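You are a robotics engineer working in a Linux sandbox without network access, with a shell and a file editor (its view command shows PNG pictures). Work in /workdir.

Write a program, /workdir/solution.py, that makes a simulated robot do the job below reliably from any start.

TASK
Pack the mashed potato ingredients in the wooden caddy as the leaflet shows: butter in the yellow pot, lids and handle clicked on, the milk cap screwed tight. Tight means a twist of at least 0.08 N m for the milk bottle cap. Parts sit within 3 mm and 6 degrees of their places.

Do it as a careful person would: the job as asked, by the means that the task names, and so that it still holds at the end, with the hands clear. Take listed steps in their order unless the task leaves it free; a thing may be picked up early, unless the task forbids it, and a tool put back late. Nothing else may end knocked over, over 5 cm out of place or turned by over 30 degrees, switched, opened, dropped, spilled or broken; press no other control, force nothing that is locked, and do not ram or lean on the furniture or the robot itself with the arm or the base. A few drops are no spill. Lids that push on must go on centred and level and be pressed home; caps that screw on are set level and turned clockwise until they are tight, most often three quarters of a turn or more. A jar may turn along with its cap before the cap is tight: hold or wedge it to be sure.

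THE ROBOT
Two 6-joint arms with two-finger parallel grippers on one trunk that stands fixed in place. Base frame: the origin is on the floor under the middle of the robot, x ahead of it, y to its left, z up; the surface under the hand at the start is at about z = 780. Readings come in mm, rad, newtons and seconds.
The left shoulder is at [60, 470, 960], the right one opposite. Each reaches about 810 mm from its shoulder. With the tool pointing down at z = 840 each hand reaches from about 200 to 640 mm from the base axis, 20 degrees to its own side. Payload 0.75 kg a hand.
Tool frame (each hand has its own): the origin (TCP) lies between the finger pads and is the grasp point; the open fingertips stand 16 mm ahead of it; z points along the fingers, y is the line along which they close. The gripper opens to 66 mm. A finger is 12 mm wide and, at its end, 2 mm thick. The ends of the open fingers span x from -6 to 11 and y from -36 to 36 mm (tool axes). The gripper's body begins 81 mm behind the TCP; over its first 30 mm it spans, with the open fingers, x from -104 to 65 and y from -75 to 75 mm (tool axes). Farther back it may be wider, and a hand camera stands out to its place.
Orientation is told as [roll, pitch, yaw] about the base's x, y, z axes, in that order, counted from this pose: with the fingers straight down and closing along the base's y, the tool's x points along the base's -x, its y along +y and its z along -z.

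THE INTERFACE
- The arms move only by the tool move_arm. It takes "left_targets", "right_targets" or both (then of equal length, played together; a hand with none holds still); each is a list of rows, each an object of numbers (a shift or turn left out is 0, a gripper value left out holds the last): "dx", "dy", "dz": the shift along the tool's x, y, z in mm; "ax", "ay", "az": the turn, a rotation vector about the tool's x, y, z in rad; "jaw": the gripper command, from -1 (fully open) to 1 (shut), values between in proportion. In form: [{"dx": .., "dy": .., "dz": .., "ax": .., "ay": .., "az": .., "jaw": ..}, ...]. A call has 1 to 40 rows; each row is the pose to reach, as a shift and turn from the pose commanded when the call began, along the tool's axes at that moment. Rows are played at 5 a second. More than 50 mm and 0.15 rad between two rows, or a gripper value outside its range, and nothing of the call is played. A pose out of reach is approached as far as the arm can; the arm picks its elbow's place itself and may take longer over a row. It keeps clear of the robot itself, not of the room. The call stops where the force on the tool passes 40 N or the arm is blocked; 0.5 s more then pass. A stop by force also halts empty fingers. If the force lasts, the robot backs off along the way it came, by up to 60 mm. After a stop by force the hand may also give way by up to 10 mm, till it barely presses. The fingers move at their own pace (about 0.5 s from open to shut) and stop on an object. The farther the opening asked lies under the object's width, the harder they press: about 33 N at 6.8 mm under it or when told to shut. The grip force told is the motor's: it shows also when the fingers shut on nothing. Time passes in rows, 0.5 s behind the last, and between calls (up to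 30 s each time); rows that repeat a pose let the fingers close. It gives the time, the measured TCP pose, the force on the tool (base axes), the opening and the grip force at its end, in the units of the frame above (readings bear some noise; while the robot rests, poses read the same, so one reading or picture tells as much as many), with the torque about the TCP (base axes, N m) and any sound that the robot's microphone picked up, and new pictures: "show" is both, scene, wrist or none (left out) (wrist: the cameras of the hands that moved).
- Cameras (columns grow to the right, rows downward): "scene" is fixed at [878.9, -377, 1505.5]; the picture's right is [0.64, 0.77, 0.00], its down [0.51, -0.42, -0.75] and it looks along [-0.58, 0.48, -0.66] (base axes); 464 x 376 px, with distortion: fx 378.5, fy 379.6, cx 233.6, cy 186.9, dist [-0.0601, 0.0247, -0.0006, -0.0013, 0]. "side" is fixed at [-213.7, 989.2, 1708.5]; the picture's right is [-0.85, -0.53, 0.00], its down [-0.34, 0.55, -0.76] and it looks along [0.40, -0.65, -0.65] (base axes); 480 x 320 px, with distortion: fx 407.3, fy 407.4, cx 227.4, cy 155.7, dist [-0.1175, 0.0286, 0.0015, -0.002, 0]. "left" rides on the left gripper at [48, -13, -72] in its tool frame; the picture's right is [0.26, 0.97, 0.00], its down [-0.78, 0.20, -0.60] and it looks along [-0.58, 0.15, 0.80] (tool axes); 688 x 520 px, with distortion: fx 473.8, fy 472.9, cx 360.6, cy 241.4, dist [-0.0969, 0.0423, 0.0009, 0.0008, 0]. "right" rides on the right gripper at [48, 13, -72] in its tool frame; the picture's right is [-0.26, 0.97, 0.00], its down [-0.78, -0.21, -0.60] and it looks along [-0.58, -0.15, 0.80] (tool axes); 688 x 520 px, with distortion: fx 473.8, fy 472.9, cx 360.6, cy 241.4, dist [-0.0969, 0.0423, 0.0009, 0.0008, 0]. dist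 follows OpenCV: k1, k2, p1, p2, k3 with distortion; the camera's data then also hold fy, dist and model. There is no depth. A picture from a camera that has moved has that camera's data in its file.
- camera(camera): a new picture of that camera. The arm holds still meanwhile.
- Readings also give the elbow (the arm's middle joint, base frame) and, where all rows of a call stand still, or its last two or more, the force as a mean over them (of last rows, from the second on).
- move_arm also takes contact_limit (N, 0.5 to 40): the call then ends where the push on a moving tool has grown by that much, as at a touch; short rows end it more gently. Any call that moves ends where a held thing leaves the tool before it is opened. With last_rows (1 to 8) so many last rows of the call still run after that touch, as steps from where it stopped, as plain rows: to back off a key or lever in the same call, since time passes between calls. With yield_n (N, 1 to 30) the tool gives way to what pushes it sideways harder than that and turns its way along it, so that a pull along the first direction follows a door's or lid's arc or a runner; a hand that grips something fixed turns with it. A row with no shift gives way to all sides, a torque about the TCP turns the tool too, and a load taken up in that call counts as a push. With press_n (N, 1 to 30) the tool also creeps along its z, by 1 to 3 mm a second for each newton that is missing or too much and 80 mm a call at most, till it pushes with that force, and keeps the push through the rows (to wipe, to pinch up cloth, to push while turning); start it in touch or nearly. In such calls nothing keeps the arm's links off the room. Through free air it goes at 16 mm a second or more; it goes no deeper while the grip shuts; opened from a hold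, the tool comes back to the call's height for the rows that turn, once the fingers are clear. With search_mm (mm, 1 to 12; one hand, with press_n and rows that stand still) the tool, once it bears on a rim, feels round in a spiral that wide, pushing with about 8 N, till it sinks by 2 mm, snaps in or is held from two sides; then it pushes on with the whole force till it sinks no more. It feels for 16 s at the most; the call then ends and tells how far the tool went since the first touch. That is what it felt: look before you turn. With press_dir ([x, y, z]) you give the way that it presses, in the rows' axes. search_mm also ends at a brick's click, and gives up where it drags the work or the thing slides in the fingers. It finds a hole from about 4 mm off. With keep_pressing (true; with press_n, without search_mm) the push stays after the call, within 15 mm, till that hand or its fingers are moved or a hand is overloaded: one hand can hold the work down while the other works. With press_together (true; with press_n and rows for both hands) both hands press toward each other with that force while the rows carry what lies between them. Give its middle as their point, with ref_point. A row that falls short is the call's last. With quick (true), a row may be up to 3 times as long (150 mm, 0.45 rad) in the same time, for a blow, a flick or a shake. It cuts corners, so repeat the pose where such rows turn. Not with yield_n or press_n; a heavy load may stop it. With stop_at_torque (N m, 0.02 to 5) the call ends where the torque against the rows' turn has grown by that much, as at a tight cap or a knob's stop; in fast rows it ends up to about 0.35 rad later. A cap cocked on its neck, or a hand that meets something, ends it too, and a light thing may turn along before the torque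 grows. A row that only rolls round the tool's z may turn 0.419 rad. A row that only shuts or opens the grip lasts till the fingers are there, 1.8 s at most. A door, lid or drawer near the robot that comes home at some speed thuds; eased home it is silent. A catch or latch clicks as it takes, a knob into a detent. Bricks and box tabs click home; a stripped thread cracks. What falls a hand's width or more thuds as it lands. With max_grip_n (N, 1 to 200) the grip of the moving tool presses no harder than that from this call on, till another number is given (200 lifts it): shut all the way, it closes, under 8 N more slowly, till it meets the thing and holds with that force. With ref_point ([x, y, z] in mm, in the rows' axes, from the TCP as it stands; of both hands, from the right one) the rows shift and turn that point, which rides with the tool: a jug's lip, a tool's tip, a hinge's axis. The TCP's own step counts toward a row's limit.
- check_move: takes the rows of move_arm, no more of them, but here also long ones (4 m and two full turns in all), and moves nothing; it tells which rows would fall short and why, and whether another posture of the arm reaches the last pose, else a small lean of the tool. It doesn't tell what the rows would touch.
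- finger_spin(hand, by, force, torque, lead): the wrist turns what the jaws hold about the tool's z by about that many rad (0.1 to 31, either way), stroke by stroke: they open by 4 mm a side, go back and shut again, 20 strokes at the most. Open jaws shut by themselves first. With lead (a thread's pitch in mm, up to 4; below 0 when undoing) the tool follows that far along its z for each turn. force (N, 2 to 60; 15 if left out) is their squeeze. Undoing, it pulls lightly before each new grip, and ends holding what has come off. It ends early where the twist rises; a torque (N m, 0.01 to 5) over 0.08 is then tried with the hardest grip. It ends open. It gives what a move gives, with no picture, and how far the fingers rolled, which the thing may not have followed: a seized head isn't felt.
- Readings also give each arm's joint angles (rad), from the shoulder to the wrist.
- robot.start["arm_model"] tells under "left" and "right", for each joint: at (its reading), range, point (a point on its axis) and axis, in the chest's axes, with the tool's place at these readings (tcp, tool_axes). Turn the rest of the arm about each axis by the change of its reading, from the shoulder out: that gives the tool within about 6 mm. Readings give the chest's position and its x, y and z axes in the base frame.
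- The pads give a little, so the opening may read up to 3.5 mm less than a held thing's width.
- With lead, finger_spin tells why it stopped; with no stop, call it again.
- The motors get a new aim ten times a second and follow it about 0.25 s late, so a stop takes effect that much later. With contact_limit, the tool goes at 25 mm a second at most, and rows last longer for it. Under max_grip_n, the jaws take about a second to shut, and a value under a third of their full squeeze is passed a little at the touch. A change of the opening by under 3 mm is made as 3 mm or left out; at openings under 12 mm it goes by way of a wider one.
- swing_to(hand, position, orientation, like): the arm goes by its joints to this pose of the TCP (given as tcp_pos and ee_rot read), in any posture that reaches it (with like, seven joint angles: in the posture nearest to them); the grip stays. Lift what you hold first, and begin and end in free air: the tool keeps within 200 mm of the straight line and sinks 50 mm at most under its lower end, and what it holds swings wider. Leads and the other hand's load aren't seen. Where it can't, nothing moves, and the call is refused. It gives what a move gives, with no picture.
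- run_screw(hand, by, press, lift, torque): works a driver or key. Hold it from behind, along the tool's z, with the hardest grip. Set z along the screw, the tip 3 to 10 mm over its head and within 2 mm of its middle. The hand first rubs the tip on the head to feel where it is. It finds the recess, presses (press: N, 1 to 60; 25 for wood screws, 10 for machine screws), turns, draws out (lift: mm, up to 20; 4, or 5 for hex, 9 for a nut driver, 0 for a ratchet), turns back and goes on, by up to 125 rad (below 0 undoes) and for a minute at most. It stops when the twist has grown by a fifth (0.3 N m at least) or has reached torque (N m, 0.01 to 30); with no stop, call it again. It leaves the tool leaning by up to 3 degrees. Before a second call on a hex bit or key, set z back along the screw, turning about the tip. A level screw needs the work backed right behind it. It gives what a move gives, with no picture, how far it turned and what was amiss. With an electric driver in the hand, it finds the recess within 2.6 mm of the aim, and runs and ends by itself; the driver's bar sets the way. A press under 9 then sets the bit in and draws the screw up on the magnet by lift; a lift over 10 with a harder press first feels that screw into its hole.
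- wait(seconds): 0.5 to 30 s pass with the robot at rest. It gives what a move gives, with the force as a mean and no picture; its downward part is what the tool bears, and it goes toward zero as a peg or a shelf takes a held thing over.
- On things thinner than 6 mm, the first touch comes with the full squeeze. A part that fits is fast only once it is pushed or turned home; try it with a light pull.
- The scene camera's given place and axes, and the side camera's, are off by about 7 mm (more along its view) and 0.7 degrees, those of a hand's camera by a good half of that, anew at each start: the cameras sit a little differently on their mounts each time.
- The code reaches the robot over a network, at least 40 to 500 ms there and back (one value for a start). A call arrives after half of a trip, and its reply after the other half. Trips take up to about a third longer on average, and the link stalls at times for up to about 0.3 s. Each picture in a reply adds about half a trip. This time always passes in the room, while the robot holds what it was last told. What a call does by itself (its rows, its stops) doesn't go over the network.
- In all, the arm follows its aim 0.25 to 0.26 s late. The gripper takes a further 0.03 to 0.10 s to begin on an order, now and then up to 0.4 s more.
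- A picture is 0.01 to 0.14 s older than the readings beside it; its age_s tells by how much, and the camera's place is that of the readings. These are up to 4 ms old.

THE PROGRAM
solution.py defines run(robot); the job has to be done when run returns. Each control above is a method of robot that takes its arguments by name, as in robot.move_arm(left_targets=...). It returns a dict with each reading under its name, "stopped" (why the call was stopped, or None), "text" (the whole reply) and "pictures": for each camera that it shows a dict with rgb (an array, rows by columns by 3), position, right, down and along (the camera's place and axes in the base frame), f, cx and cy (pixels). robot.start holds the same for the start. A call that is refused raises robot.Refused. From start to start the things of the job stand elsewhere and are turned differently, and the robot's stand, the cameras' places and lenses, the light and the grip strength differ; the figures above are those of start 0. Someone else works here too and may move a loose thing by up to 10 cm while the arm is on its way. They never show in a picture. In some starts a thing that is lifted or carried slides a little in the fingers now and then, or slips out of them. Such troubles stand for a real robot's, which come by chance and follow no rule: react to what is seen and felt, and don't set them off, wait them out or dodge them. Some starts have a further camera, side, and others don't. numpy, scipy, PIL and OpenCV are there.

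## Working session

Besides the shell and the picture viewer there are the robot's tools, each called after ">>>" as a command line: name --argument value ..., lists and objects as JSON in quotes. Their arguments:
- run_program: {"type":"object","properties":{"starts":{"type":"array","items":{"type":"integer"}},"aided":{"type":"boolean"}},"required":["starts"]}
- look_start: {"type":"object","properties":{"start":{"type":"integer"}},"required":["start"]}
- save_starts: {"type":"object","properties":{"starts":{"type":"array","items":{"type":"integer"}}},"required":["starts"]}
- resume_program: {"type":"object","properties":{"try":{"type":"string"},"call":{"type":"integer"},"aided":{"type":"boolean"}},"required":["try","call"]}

Start 0 reads:
time: 0.0
left_tcp_pos: [364.4, 206.1, 1038.7]
left_ee_rot: [0.009, 0.011, 0.0]
left_force: [-0.2, 1.3, 0.4]
left_torque: [-0.03, -0.03, 0.02]
left_finger_gap: 66.0
left_finger_force: 0.1
left_joint angles: [0.714, 0.157, 0.0, 1.442, 0.0, 1.555, 0.714]
left_elbow: [140.1, 400.9, 1247.1]
right_tcp_pos: [347.0, -71.1, 1032.4]
right_ee_rot: [-0.012, 0.007, 0.002]
right_force: [-0.3, 0.8, 0.0]
right_torque: [0.01, -0.02, 0.0]
right_finger_gap: 66.0
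right_finger_force: 0.0
right_joint angles: [0.948, 0.503, 0.0, 0.942, 0.0, 1.712, 0.946]
right_elbow: [174.9, -309.9, 1193.9]
chest position: [0.1, -0.0, 959.8]
chest axes: [[1.0, -0.0002, 0.0], [0.0002, 1.0, 0.0], [0.0, 0.0, 1.0]]
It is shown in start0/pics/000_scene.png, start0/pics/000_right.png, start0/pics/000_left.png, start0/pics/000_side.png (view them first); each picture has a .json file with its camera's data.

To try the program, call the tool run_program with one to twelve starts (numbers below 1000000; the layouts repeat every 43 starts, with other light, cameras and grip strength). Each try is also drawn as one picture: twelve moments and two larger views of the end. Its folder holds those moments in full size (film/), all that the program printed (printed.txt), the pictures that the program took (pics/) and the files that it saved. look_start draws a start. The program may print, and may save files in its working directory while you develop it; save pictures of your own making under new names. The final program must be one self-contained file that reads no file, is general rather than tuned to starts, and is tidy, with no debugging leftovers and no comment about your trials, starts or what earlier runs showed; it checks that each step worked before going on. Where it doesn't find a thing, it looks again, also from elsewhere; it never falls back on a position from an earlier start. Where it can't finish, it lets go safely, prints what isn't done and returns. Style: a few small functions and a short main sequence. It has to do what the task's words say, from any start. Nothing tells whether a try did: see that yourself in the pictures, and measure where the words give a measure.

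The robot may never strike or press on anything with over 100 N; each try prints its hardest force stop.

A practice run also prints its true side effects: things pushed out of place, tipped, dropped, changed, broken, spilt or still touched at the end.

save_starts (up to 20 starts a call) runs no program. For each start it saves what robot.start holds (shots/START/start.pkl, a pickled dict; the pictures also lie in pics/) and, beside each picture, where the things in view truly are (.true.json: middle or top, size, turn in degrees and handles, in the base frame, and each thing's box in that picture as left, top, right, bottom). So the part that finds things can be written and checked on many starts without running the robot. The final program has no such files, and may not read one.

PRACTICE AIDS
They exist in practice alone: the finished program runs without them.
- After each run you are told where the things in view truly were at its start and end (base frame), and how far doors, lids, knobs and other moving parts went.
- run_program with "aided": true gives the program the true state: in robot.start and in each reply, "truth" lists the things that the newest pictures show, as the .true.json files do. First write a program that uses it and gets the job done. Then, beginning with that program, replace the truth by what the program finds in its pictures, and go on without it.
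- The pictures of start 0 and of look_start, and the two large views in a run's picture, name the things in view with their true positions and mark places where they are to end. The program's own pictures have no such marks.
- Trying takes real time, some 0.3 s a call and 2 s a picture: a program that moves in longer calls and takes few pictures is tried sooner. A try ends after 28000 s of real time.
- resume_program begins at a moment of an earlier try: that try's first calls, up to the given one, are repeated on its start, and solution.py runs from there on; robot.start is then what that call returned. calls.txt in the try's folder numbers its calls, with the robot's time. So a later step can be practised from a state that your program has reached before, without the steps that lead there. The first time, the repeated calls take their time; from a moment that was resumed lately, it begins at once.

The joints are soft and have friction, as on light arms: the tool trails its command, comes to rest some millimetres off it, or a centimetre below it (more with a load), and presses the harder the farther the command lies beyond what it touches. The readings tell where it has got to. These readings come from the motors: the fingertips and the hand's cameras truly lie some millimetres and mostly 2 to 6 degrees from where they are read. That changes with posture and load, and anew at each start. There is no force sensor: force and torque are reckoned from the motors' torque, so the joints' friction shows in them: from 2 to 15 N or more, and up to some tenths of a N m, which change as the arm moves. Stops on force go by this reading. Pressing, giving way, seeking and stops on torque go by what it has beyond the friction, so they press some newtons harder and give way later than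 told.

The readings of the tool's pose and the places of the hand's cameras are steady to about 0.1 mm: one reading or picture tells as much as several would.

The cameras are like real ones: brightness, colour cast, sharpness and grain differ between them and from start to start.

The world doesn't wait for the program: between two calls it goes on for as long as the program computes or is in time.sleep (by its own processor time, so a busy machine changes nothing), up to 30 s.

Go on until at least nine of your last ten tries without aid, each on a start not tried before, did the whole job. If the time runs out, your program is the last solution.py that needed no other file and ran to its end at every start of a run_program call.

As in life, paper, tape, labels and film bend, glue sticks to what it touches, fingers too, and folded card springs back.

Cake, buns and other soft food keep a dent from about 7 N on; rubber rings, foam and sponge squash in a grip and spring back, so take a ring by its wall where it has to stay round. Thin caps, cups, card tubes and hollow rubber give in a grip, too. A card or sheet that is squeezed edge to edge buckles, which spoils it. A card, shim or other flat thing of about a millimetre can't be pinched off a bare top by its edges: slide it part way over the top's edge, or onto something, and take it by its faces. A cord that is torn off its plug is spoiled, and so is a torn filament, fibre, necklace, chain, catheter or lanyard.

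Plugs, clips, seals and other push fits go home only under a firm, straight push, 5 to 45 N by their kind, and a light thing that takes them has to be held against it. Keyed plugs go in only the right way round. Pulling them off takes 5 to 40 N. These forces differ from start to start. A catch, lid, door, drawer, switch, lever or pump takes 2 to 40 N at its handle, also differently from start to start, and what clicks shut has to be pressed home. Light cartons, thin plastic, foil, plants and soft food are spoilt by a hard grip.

```bash
cd /workdir; ls -laR . | head -50; nproc; free -g; python3 -V; pip list 2>/dev/null
```

```text
.:
total 16
drwxr-xr-x  4 agent agent 4096 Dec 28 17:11 .
drwxr-xr-x 22 root  root  4096 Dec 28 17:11 ..
drwxr-xr-x  2 agent agent 4096 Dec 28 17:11 pics
drwxr-xr-x  3 agent agent 4096 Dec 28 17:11 start0

./pics:
total 8
drwxr-xr-x 2 agent agent 4096 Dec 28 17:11 .
drwxr-xr-x 4 agent agent 4096 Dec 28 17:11 ..

./start0:
total 12
drwxr-xr-x 3 agent agent 4096 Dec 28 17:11 .
drwxr-xr-x 4 agent agent 4096 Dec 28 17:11 ..
drwxr-xr-x 2 agent agent 4096 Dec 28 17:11 pics

./start0/pics:
total 1536
drwxr-xr-x 2 agent agent   4096 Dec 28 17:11 .
drwxr-xr-x 3 agent agent   4096 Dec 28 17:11 ..
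-rw-r--r-- 1 agent agent    274 Jan  1  1970 000_left.json
-rw-r--r-- 1 agent agent 537518 Jan  1  1970 000_left.png
-rw-r--r-- 1 agent agent    274 Jan  1  1970 000_right.json
-rw-r--r-- 1 agent agent 447636 Jan  1  1970 000_right.png
-rw-r--r-- 1 agent agent    276 Jan  1  1970 000_scene.json
-rw-r--r-- 1 agent agent 291861 Jan  1  1970 000_scene.png
-rw-r--r-- 1 agent agent    275 Jan  1  1970 000_side.json
-rw-r--r-- 1 agent agent 261118 Jan  1  1970 000_side.png
2
               total        used        free      shared  buff/cache   available
Mem:               3           0           3           0           0           3
Swap:              0           0           0
Python 3.13.15
```

View /workdir/start0/pics/000_scene.png

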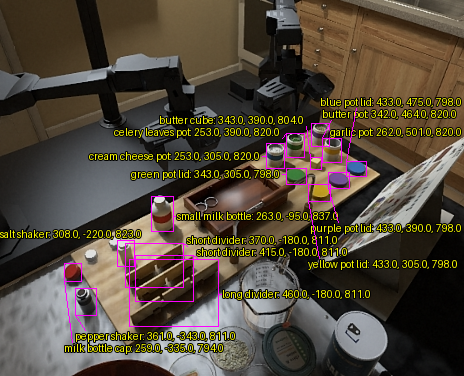

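View /workdir/start0/pics/000_right.png

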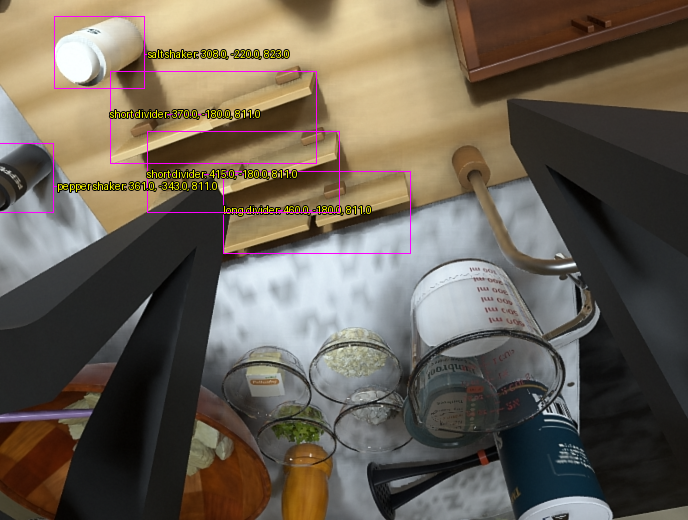

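View /workdir/start0/pics/000_left.png

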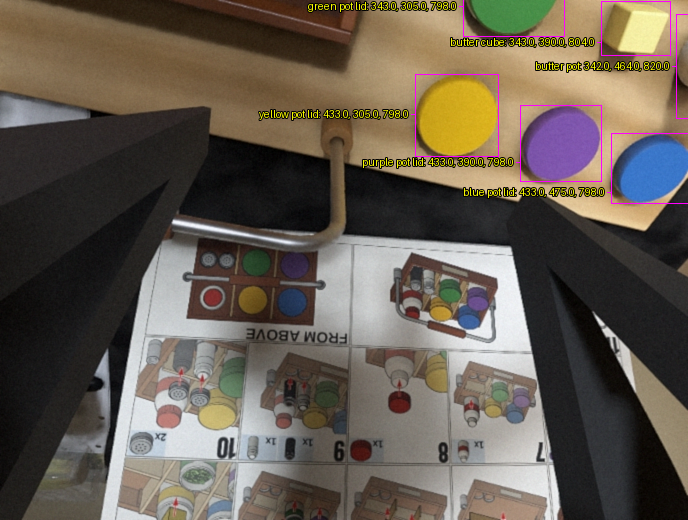

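View /workdir/start0/pics/000_side.png

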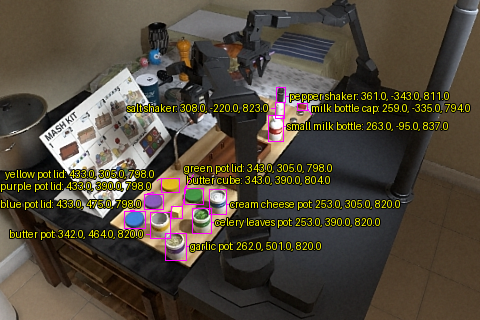

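>>> save_starts --starts '[0,1,2,3,4,5,6,7,8,9,10,11,12,13,14,15,16,17,18,19]'

```text
shots/0: start.pkl, pics/000_scene.true.json, pics/000_right.true.json, pics/000_left.true.json, pics/000_side.true.json
shots/1: start.pkl, pics/000_scene.true.json, pics/000_right.true.json, pics/000_left.true.json, pics/000_side.true.json
shots/2: start.pkl, pics/000_scene.true.json, pics/000_right.true.json, pics/000_left.true.json, pics/000_side.true.json
shots/3: start.pkl, pics/000_scene.true.json, pics/000_right.true.json, pics/000_left.true.json, pics/000_side.true.json
shots/4: start.pkl, pics/000_scene.true.json, pics/000_right.true.json, pics/000_left.true.json, pics/000_side.true.json
shots/5: start.pkl, pics/000_scene.true.json, pics/000_right.true.json, pics/000_left.true.json, pics/000_side.true.json
shots/6: start.pkl, pics/000_scene.true.json, pics/000_right.true.json, pics/000_left.true.json, pics/000_side.true.json
shots/7: start.pkl, pics/000_scene.true.json, pics/000_right.true.json, pics/000_left.true.json, pics/000_side.true.json
shots/8: start.pkl, pics/000_scene.true.json, pics/000_right.true.json, pics/000_left.true.json, pics/000_side.true.json
shots/9: start.pkl, pics/000_scene.true.json, pics/000_right.true.json, pics/000_left.true.json, pics/000_side.true.json
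shots/10: start.pkl, pics/000_scene.true.json, pics/000_right.true.json, pics/000_left.true.json, pics/000_side.true.json
shots/11: start.pkl, pics/000_scene.true.json, pics/000_right.true.json, pics/000_left.true.json, pics/000_side.true.json
shots/12: start.pkl, pics/000_scene.true.json, pics/000_right.true.json, pics/000_left.true.json, pics/000_side.true.json
shots/13: start.pkl, pics/000_scene.true.json, pics/000_right.true.json, pics/000_left.true.json, pics/000_side.true.json
shots/14: start.pkl, pics/000_scene.true.json, pics/000_right.true.json, pics/000_left.true.json, pics/000_side.true.json
shots/15: start.pkl, pics/000_scene.true.json, pics/000_right.true.json, pics/000_left.true.json, pics/000_side.true.json
shots/16: start.pkl, pics/000_scene.true.json, pics/000_right.true.json, pics/000_left.true.json, pics/000_side.true.json
shots/17: start.pkl, pics/000_scene.true.json, pics/000_right.true.json, pics/000_left.true.json, pics/000_side.true.json
shots/18: start.pkl, pics/000_scene.true.json, pics/000_right.true.json, pics/000_left.true.json, pics/000_side.true.json
shots/19: start.pkl, pics/000_scene.true.json, pics/000_right.true.json, pics/000_left.true.json, pics/000_side.true.json
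```

```bash
cd /workdir; ls shots/0 shots/0/pics; for c in scene right left side; do echo; echo == $c; cat shots/0/pics/000_$c.true.json; done; python3 -c "
import pickle
d=pickle.load(open('shots/0/start.pkl','rb'))
for k,v in d.items():
    if k=='pictures':
        for c,p in v.items(): print(c,{a:(b if a!='rgb' else b.shape) for a,b in p.items()})
    else: print(k,':',v)
"
```

```text
shots/0:
pics
start.pkl

shots/0/pics:
000_left.json
000_left.png
000_left.true.json
000_right.json
000_right.png
000_right.true.json
000_scene.json
000_scene.png
000_scene.true.json
000_side.json
000_side.png
000_side.true.json

== scene
{"time_s": 0.0, "things": [{"name": "long divider", "centre": [460.0, -180.0, 811.0], "size": [216.0, 5.0, 38.0], "yaw": -90.0, "tilt": 0, "foot_top_z": [792.0, 830.0], "box": [129, 259, 218, 326]}, {"name": "short divider", "centre": [415.0, -180.0, 811.0], "size": [142.0, 5.0, 38.0], "yaw": -90.0, "tilt": 0, "foot_top_z": [792.0, 830.0], "box": [135, 255, 193, 301]}, {"name": "short divider", "centre": [370.0, -180.0, 811.0], "size": [142.0, 5.0, 38.0], "yaw": -90.0, "tilt": 0, "foot_top_z": [792.0, 830.0], "box": [125, 243, 183, 287]}, {"name": "garlic pot", "centre": [262.0, 501.0, 820.0], "size": [50.0, 50.0, 56.0], "yaw": 151.0, "tilt": 0, "foot_top_z": [792.0, 848.0], "box": [311, 123, 329, 146]}, {"name": "celery leaves pot", "centre": [253.0, 390.0, 820.0], "size": [50.0, 50.0, 56.0], "yaw": -90.0, "tilt": 0, "foot_top_z": [792.0, 848.0], "box": [286, 133, 304, 157]}, {"name": "cream cheese pot", "centre": [253.0, 305.0, 820.0], "size": [50.0, 50.0, 56.0], "yaw": -90.0, "tilt": 0, "foot_top_z": [792.0, 848.0], "box": [266, 143, 284, 168]}, {"name": "butter pot", "centre": [342.0, 464.0, 820.0], "size": [50.0, 50.0, 56.0], "yaw": 167.0, "tilt":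 0, "foot_top_z": [792.0, 848.0], "box": [322, 138, 341, 162]}, {"name": "butter cube", "centre": [343.0, 390.0, 804.0], "size": [25.0, 25.0, 25.0], "yaw": -78.0, "tilt": 0, "foot_top_z": [792.0, 817.0], "box": [310, 157, 321, 169]}, {"name": "small milk bottle", "centre": [263.0, -95.0, 837.0], "size": [48.0, 48.0, 91.0], "yaw": -90.0, "tilt": 0, "foot_top_z": [792.0, 883.0], "box": [151, 196, 173, 231]}, {"name": "salt shaker", "centre": [308.0, -220.0, 823.0], "size": [28.0, 28.0, 63.0], "yaw": -90.0, "tilt": 0, "foot_top_z": [792.0, 855.0], "box": [117, 240, 134, 266]}, {"name": "pepper shaker", "centre": [361.0, -343.0, 811.0], "size": [28.0, 28.0, 63.0], "yaw": -156.0, "tilt": 0, "foot_top_z": [780.0, 843.0], "box": [75, 288, 96, 315]}, {"name": "purple pot lid", "centre": [433.0, 390.0, 798.0], "size": [56.0, 56.0, 13.0], "yaw": -90.0, "tilt": 0, "foot_top_z": [792.0, 805.0], "box": [328, 172, 349, 188]}, {"name": "green pot lid", "centre": [343.0, 305.0, 798.0], "size": [56.0, 56.0, 13.0], "yaw": -90.0, "tilt": 0, "foot_top_z": [792.0, 805.0], "box": [286, 168, 306, 184]}, {"name": "blue pot lid", "centre": [433.0, 475.0, 798.0], "size": [56.0, 56.0, 13.0], "yaw": -90.0, "tilt": 0, "foot_top_z": [792.0, 805.0], "box": [346, 161, 366, 176]}, {"name": "yellow pot lid", "centre": [433.0, 305.0, 798.0], "size": [56.0, 56.0, 13.0], "yaw": -90.0, "tilt": 0, "foot_top_z": [792.0, 805.0], "box": [308, 184, 330, 201]}, {"name": "milk bottle cap", "centre": [259.0, -335.0, 794.0], "size": [35.0, 35.0, 15.0], "yaw": -33.0, "tilt": 23, "foot_top_z": [777.0, 810.0], "box": [64, 263, 81, 281]}]}
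== right
{"time_s": 0.0, "things": [{"name": "long divider", "centre": [460.0, -180.0, 811.0], "size": [216.0, 5.0, 38.0], "yaw": -90.0, "tilt": 0, "foot_top_z": [792.0, 830.0], "box": [223, 171, 410, 253]}, {"name": "short divider", "centre": [415.0, -180.0, 811.0], "size": [142.0, 5.0, 38.0], "yaw": -90.0, "tilt": 0, "foot_top_z": [792.0, 830.0], "box": [147, 131, 339, 212]}, {"name": "short divider", "centre": [370.0, -180.0, 811.0], "size": [142.0, 5.0, 38.0], "yaw": -90.0, "tilt": 0, "foot_top_z": [792.0, 830.0], "box": [110, 71, 316, 163]}, {"name": "garlic pot", "centre": [262.0, 501.0, 820.0], "size": [50.0, 50.0, 56.0], "yaw": 151.0, "tilt": 0, "foot_top_z": [792.0, 848.0]}, {"name": "celery leaves pot", "centre": [253.0, 390.0, 820.0], "size": [50.0, 50.0, 56.0], "yaw": -90.0, "tilt": 0, "foot_top_z": [792.0, 848.0]}, {"name": "cream cheese pot", "centre": [253.0, 305.0, 820.0], "size": [50.0, 50.0, 56.0], "yaw": -90.0, "tilt": 0, "foot_top_z": [792.0, 848.0]}, {"name": "butter pot", "centre": [342.0, 464.0, 820.0], "size": [50.0, 50.0, 56.0], "yaw": 167.0, "tilt": 0, "foot_top_z": [792.0, 848.0]}, {"name": "butter cube", "centre": [343.0, 390.0, 804.0], "size": [25.0, 25.0, 25.0], "yaw": -78.0, "tilt": 0, "foot_top_z": [792.0, 817.0]}, {"name": "small milk bottle", "centre": [263.0, -95.0, 837.0], "size": [48.0, 48.0, 91.0], "yaw": -90.0, "tilt": 0, "foot_top_z": [792.0, 883.0]}, {"name": "salt shaker", "centre": [308.0, -220.0, 823.0], "size": [28.0, 28.0, 63.0], "yaw": -90.0, "tilt": 0, "foot_top_z": [792.0, 855.0], "box": [54, 16, 144, 88]}, {"name": "pepper shaker", "centre": [361.0, -343.0, 811.0], "size": [28.0, 28.0, 63.0], "yaw": -156.0, "tilt": 0, "foot_top_z": [780.0, 843.0], "box": [-16, 143, 53, 212]}, {"name": "purple pot lid", "centre": [433.0, 390.0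, 798.0], "size": [56.0, 56.0, 13.0], "yaw": -90.0, "tilt": 0, "foot_top_z": [792.0, 805.0]}, {"name": "green pot lid", "centre": [343.0, 305.0, 798.0], "size": [56.0, 56.0, 13.0], "yaw": -90.0, "tilt": 0, "foot_top_z": [792.0, 805.0]}, {"name": "blue pot lid", "centre": [433.0, 475.0, 798.0], "size": [56.0, 56.0, 13.0], "yaw": -90.0, "tilt": 0, "foot_top_z": [792.0, 805.0]}, {"name": "yellow pot lid", "centre": [433.0, 305.0, 798.0], "size": [56.0, 56.0, 13.0], "yaw": -90.0, "tilt": 0, "foot_top_z": [792.0, 805.0]}, {"name": "milk bottle cap", "centre": [259.0, -335.0, 794.0], "size": [35.0, 35.0, 15.0], "yaw": -33.0, "tilt": 23, "foot_top_z": [777.0, 810.0]}]}
== left
{"time_s": 0.0, "things": [{"name": "long divider", "centre": [460.0, -180.0, 811.0], "size": [216.0, 5.0, 38.0], "yaw": -90.0, "tilt": 0, "foot_top_z": [792.0, 830.0]}, {"name": "short divider", "centre": [415.0, -180.0, 811.0], "size": [142.0, 5.0, 38.0], "yaw": -90.0, "tilt": 0, "foot_top_z": [792.0, 830.0]}, {"name": "short divider", "centre": [370.0, -180.0, 811.0], "size": [142.0, 5.0, 38.0], "yaw": -90.0, "tilt": 0, "foot_top_z": [792.0, 830.0]}, {"name": "garlic pot", "centre": [262.0, 501.0, 820.0], "size": [50.0, 50.0, 56.0], "yaw": 151.0, "tilt": 0, "foot_top_z": [792.0, 848.0]}, {"name": "celery leaves pot", "centre": [253.0, 390.0, 820.0], "size": [50.0, 50.0, 56.0], "yaw": -90.0, "tilt": 0, "foot_top_z": [792.0, 848.0]}, {"name": "cream cheese pot", "centre": [253.0, 305.0, 820.0], "size": [50.0, 50.0, 56.0], "yaw": -90.0, "tilt": 0, "foot_top_z": [792.0, 848.0]}, {"name": "butter pot", "centre": [342.0, 464.0, 820.0], "size": [50.0, 50.0, 56.0], "yaw": 167.0, "tilt": 0, "foot_top_z": [792.0, 848.0], "box": [676, 14, 738, 118]}, {"name": "butter cube", "centre": [343.0, 390.0, 804.0], "size":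 [25.0, 25.0, 25.0], "yaw": -78.0, "tilt": 0, "foot_top_z": [792.0, 817.0], "box": [601, 1, 670, 55]}, {"name": "small milk bottle", "centre": [263.0, -95.0, 837.0], "size": [48.0, 48.0, 91.0], "yaw": -90.0, "tilt": 0, "foot_top_z": [792.0, 883.0]}, {"name": "salt shaker", "centre": [308.0, -220.0, 823.0], "size": [28.0, 28.0, 63.0], "yaw": -90.0, "tilt": 0, "foot_top_z": [792.0, 855.0]}, {"name": "pepper shaker", "centre": [361.0, -343.0, 811.0], "size": [28.0, 28.0, 63.0], "yaw": -156.0, "tilt": 0, "foot_top_z": [780.0, 843.0]}, {"name": "purple pot lid", "centre": [433.0, 390.0, 798.0], "size": [56.0, 56.0, 13.0], "yaw": -90.0, "tilt": 0, "foot_top_z": [792.0, 805.0], "box": [520, 105, 601, 181]}, {"name": "green pot lid", "centre": [343.0, 305.0, 798.0], "size": [56.0, 56.0, 13.0], "yaw": -90.0, "tilt": 0, "foot_top_z": [792.0, 805.0], "box": [463, -44, 564, 36]}, {"name": "blue pot lid", "centre": [433.0, 475.0, 798.0], "size": [56.0, 56.0, 13.0], "yaw": -90.0, "tilt": 0, "foot_top_z": [792.0, 805.0], "box": [611, 133, 690, 203]}, {"name": "yellow pot lid", "centre": [433.0, 305.0, 798.0], "size": [56.0, 56.0, 13.0], "yaw": -90.0, "tilt": 0, "foot_top_z": [792.0, 805.0], "box": [415, 74, 498, 156]}, {"name": "milk bottle cap", "centre": [259.0, -335.0, 794.0], "size": [35.0, 35.0, 15.0], "yaw": -33.0, "tilt": 23, "foot_top_z": [777.0, 810.0]}]}
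== side
{"time_s": 0.0, "things": [{"name": "long divider", "centre": [460.0, -180.0, 811.0], "size": [216.0, 5.0, 38.0], "yaw": -90.0, "tilt": 0, "foot_top_z": [792.0, 830.0]}, {"name": "short divider", "centre": [415.0, -180.0, 811.0], "size": [142.0, 5.0, 38.0], "yaw": -90.0, "tilt": 0, "foot_top_z": [792.0, 830.0]}, {"name": "short divider", "centre": [370.0, -180.0, 811.0], "size": [142.0, 5.0, 38.0], "yaw": -90.0, "tilt": 0, "foot_top_z": [792.0, 830.0]}, {"name": "garlic pot", "centre": [262.0, 501.0, 820.0], "size": [50.0, 50.0, 56.0], "yaw": 151.0, "tilt": 0, "foot_top_z": [792.0, 848.0], "box": [165, 233, 186, 260]}, {"name": "celery leaves pot", "centre": [253.0, 390.0, 820.0], "size": [50.0, 50.0, 56.0], "yaw": -90.0, "tilt": 0, "foot_top_z": [792.0, 848.0], "box": [192, 208, 211, 233]}, {"name": "cream cheese pot", "centre": [253.0, 305.0, 820.0], "size": [50.0, 50.0, 56.0], "yaw": -90.0, "tilt": 0, "foot_top_z": [792.0, 848.0], "box": [209, 189, 226, 214]}, {"name": "butter pot", "centre": [342.0, 464.0, 820.0], "size": [50.0, 50.0, 56.0], "yaw": 167.0, "tilt": 0, "foot_top_z": [792.0, 848.0], "box": [150, 212, 170, 238]}, {"name": "butter cube", "centre": [343.0, 390.0, 804.0], "size": [25.0, 25.0, 25.0], "yaw": -78.0, "tilt": 0, "foot_top_z": [792.0, 817.0], "box": [171, 206, 182, 218]}, {"name": "small milk bottle", "centre": [263.0, -95.0, 837.0], "size": [48.0, 48.0, 91.0], "yaw": -90.0, "tilt": 0, "foot_top_z": [792.0, 883.0], "box": [268, 115, 283, 141]}, {"name": "salt shaker", "centre": [308.0, -220.0, 823.0], "size": [28.0, 28.0, 63.0], "yaw": -90.0, "tilt": 0, "foot_top_z": [792.0, 855.0], "box": [275, 102, 284, 118]}, {"name": "pepper shaker", "centre": [361.0, -343.0, 811.0], "size": [28.0, 28.0, 63.0], "yaw": -156.0, "tilt": 0, "foot_top_z": [780.0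, 843.0], "box": [276, 87, 285, 102]}, {"name": "purple pot lid", "centre": [433.0, 390.0, 798.0], "size": [56.0, 56.0, 13.0], "yaw": -90.0, "tilt": 0, "foot_top_z": [792.0, 805.0], "box": [144, 194, 163, 209]}, {"name": "green pot lid", "centre": [343.0, 305.0, 798.0], "size": [56.0, 56.0, 13.0], "yaw": -90.0, "tilt": 0, "foot_top_z": [792.0, 805.0], "box": [184, 188, 203, 204]}, {"name": "blue pot lid", "centre": [433.0, 475.0, 798.0], "size": [56.0, 56.0, 13.0], "yaw": -90.0, "tilt": 0, "foot_top_z": [792.0, 805.0], "box": [124, 211, 145, 228]}, {"name": "yellow pot lid", "centre": [433.0, 305.0, 798.0], "size": [56.0, 56.0, 13.0], "yaw": -90.0, "tilt": 0, "foot_top_z": [792.0, 805.0], "box": [161, 178, 179, 192]}, {"name": "milk bottle cap", "centre": [259.0, -335.0, 794.0], "size": [35.0, 35.0, 15.0], "yaw": -33.0, "tilt": 23, "foot_top_z": [777.0, 810.0], "box": [297, 103, 307, 110]}]}stopped : None
text : time: 0.0
left_tcp_pos: [364.4, 206.1, 1038.7]
left_ee_rot: [0.009, 0.011, 0.0]
left_force: [-0.2, 1.3, 0.4]
left_torque: [-0.03, -0.03, 0.02]
left_finger_gap: 66.0
left_finger_force: 0.1
left_joint angles: [0.714, 0.157, 0.0, 1.442, 0.0, 1.555, 0.714]
left_elbow: [140.1, 400.9, 1247.1]
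right_tcp_pos: [347.0, -71.1, 1032.4]
right_ee_rot: [-0.012, 0.007, 0.002]
right_force: [-0.3, 0.8, 0.0]
right_torque: [0.01, -0.02, 0.0]
right_finger_gap: 66.0
right_finger_force: 0.0
right_joint angles: [0.948, 0.503, 0.0, 0.942, 0.0, 1.712, 0.946]
right_elbow: [174.9, -309.9, 1193.9]
chest position: [0.1, -0.0, 959.8]
chest axes: [[1.0, -0.0002, 0.0], [0.0002, 1.0, 0.0], [0.0, 0.0, 1.0]]
time : 0.0
left_tcp_pos : [364.4, 206.1, 1038.7]
left_ee_rot : [0.009, 0.011, 0.0]
left_force : [-0.2, 1.3, 0.4]
left_torque : [-0.03, -0.03, 0.02]
left_finger_gap : 66.0
left_finger_force : 0.1
left_joint angles : [0.714, 0.157, 0.0, 1.442, 0.0, 1.555, 0.714]
left_elbow : [140.1, 400.9, 1247.1]
right_tcp_pos : [347.0, -71.1, 1032.4]
right_ee_rot : [-0.012, 0.007, 0.002]
right_force : [-0.3, 0.8, 0.0]
right_torque : [0.01, -0.02, 0.0]
right_finger_gap : 66.0
right_finger_force : 0.0
right_joint angles : [0.948, 0.503, 0.0, 0.942, 0.0, 1.712, 0.946]
right_elbow : [174.9, -309.9, 1193.9]
chest position : [0.1, -0.0, 959.8]
chest axes : [[1.0, -0.0002, 0.0], [0.0002, 1.0, 0.0], [0.0, 0.0, 1.0]]
scene {'position': array([ 878.9, -377. , 1505.5]), 'right': array([0.6365, 0.7713, 0.    ]), 'down': array([ 0.5098, -0.4207, -0.7504]), 'along': array([-0.5788,  0.4777, -0.6609]), 'f': 378.5, 'cx': 233.6, 'cy': 186.9, 'fy': 379.6, 'dist': array([-0.0601,  0.0247, -0.0006, -0.0013,  0.    ]), 'model': 'radial', 'age_s': 0.024, 'rgb': (376, 464, 3)}
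right {'position': array([ 299.4,  -57.9, 1104.9]), 'right': array([ 0.2555,  0.9667, -0.0146]), 'down': array([ 0.7806, -0.1973,  0.593 ]), 'along': array([ 0.5705, -0.1629, -0.805 ]), 'f': 473.8, 'cx': 360.6, 'cy': 241.4, 'fy': 472.9, 'dist': array([-0.0969,  0.0423,  0.0009,  0.0008,  0.    ]), 'model': 'radial', 'age_s': 0.042, 'rgb': (520, 688, 3)}
left {'position': array([ 315.8,  192.9, 1110.7]), 'right': array([-0.2552,  0.9669,  0.0108]), 'down': array([0.7821, 0.1998, 0.5904]), 'along': array([ 0.5686,  0.1591, -0.8071]), 'f': 473.8, 'cx': 360.6, 'cy': 241.4, 'fy': 472.9, 'dist': array([-0.0969,  0.0423,  0.0009,  0.0008,  0.    ]), 'model': 'radial', 'age_s': 0.018, 'rgb': (520, 688, 3)}
side {'position': array([-213.7,  989.2, 1708.5]), 'right': array([-0.8503, -0.5262,  0.    ]), 'down': array([-0.3426,  0.5536, -0.759 ]), 'along': array([ 0.3994, -0.6454, -0.6511]), 'f': 407.3, 'cx': 227.4, 'cy': 155.7, 'fy': 407.4, 'dist': array([-0.1175,  0.0286,  0.0015, -0.002 ,  0.    ]), 'model': 'radial', 'age_s': 0.019, 'rgb': (320, 480, 3)}
arm_model : {'left': {'at': [0.71454, 0.15725, 0.0, 1.44234, 0.00017, 1.55579, 0.71332], 'range': [[-3.05433, 3.05433], [-1.81514, 1.22173], [0.0, 0.0], [0.03491, 3.10669], [-3.05433, 3.05433], [-1.8326, 2.19911], [-3.05433, 3.05433]], 'point': [[60.0, 470.0, -48.0], [60.0, 470.0, 0.0], [60.0, 470.0, 0.0], [139.9, 400.7, 287.0], [290.9, 269.7, 281.2], [366.4, 204.2, 278.3], [365.3, 205.1, 173.6]], 'axis': [[0.0, 0.0, -1.0], [0.6553, 0.7554, 0.0], [0.0, 0.0, 0.0], [0.6553, 0.7554, 0.0], [-0.7551, 0.655, 0.0288], [0.6553, 0.7554, -0.0002], [0.0106, -0.0089, 0.9999]], 'slides': [False, False, False, False, False, False, False], 'tcp': [364.4, 206.0, 78.6], 'tool_axes': [[-1.0, 0.0003, 0.0098], [0.0004, 1.0, 0.0089], [-0.0098, 0.0089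, -0.9999]]}, 'right': {'at': [0.94736, 0.50265, 0.0, 0.94213, -0.00052, 1.71199, 0.94544], 'range': [[-3.05433, 3.05433], [-1.81514, 1.22173], [0.0, 0.0], [0.03491, 3.10669], [-3.05433, 3.05433], [-1.8326, 2.19911], [-3.05433, 3.05433]], 'point': [[60.0, -470.0, -48.1], [60.0, -470.0, 0.0], [60.0, -470.0, 0.0], [174.8, -310.3, 234.2], [290.7, -149.2, 259.3], [348.6, -68.6, 271.9], [347.7, -70.0, 167.1]], 'axis': [[0.0, 0.0, 1.0], [-0.8119, 0.5838, 0.0], [0.0, 0.0, 0.0], [-0.8119, 0.5838, 0.0], [0.5792, 0.8055, 0.1256], [-0.8119, 0.5838, -0.0005], [-0.0085, -0.0127, -0.9999]], 'slides': [False, False, False, False, False, False, False], 'tcp': [347.0, -71.2, 72.2], 'tool_axes': [[-1.0, -0.0011, 0.0077], [-0.0012, 0.9999, -0.0127], [-0.0077, -0.0127, -0.9999]]}}
```

>>> save_starts --starts '[20,21,22,23,24,25,26,27,28,29]'

```text
shots/20: start.pkl, pics/000_scene.true.json, pics/000_right.true.json, pics/000_left.true.json, pics/000_side.true.json
shots/21: start.pkl, pics/000_scene.true.json, pics/000_right.true.json, pics/000_left.true.json, pics/000_side.true.json
shots/22: start.pkl, pics/000_scene.true.json, pics/000_right.true.json, pics/000_left.true.json, pics/000_side.true.json
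shots/23: start.pkl, pics/000_scene.true.json, pics/000_right.true.json, pics/000_left.true.json, pics/000_side.true.json
shots/24: start.pkl, pics/000_scene.true.json, pics/000_right.true.json, pics/000_left.true.json, pics/000_side.true.json
shots/25: start.pkl, pics/000_scene.true.json, pics/000_right.true.json, pics/000_left.true.json, pics/000_side.true.json
shots/26: start.pkl, pics/000_scene.true.json, pics/000_right.true.json, pics/000_left.true.json, pics/000_side.true.json
shots/27: start.pkl, pics/000_scene.true.json, pics/000_right.true.json, pics/000_left.true.json, pics/000_side.true.json
shots/28: start.pkl, pics/000_scene.true.json, pics/000_right.true.json, pics/000_left.true.json, pics/000_side.true.json
shots/29: start.pkl, pics/000_scene.true.json, pics/000_right.true.json, pics/000_left.true.json, pics/000_side.true.json
```

```bash
cd /workdir; mkdir -p v; cat > mont.py <<'E'
import sys, cv2, numpy as np
def mont(files,out,cols=3,scale=1.0,labels=None):
    ims=[cv2.imread(f) if isinstance(f,str) else f for f in files]
    h=max(i.shape[0] for i in ims); w=max(i.shape[1] for i in ims)
    rows=(len(ims)+cols-1)//cols
    M=np.zeros((rows*h,cols*w,3),np.uint8)
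    for k,i in enumerate(ims):
        r,c=divmod(k,cols); i=i.copy()
        if labels: cv2.putText(i,str(labels[k]),(5,18),0,0.6,(0,255,255),2)
        M[r*h:r*h+i.shape[0],c*w:c*w+i.shape[1]]=i
    if scale!=1: M=cv2.resize(M,None,fx=scale,fy=scale,interpolation=cv2.INTER_CUBIC if scale>1 else cv2.INTER_AREA)
    cv2.imwrite(out,M)
if __name__=='__main__':
    mont(sys.argv[4:],sys.argv[1],int(sys.argv[2]),float(sys.argv[3]),[f[-22:] for f in sys.argv[4:]])
E
python3 -c "
from mont import *
mont(['shots/0/pics/000_scene.png'],'v/a.png',1,3)
mont(['shots/%d/pics/000_scene.png'%i for i in range(12)],'v/b.png',4,1,list(range(12)))
"
```

```text
(no output)
```

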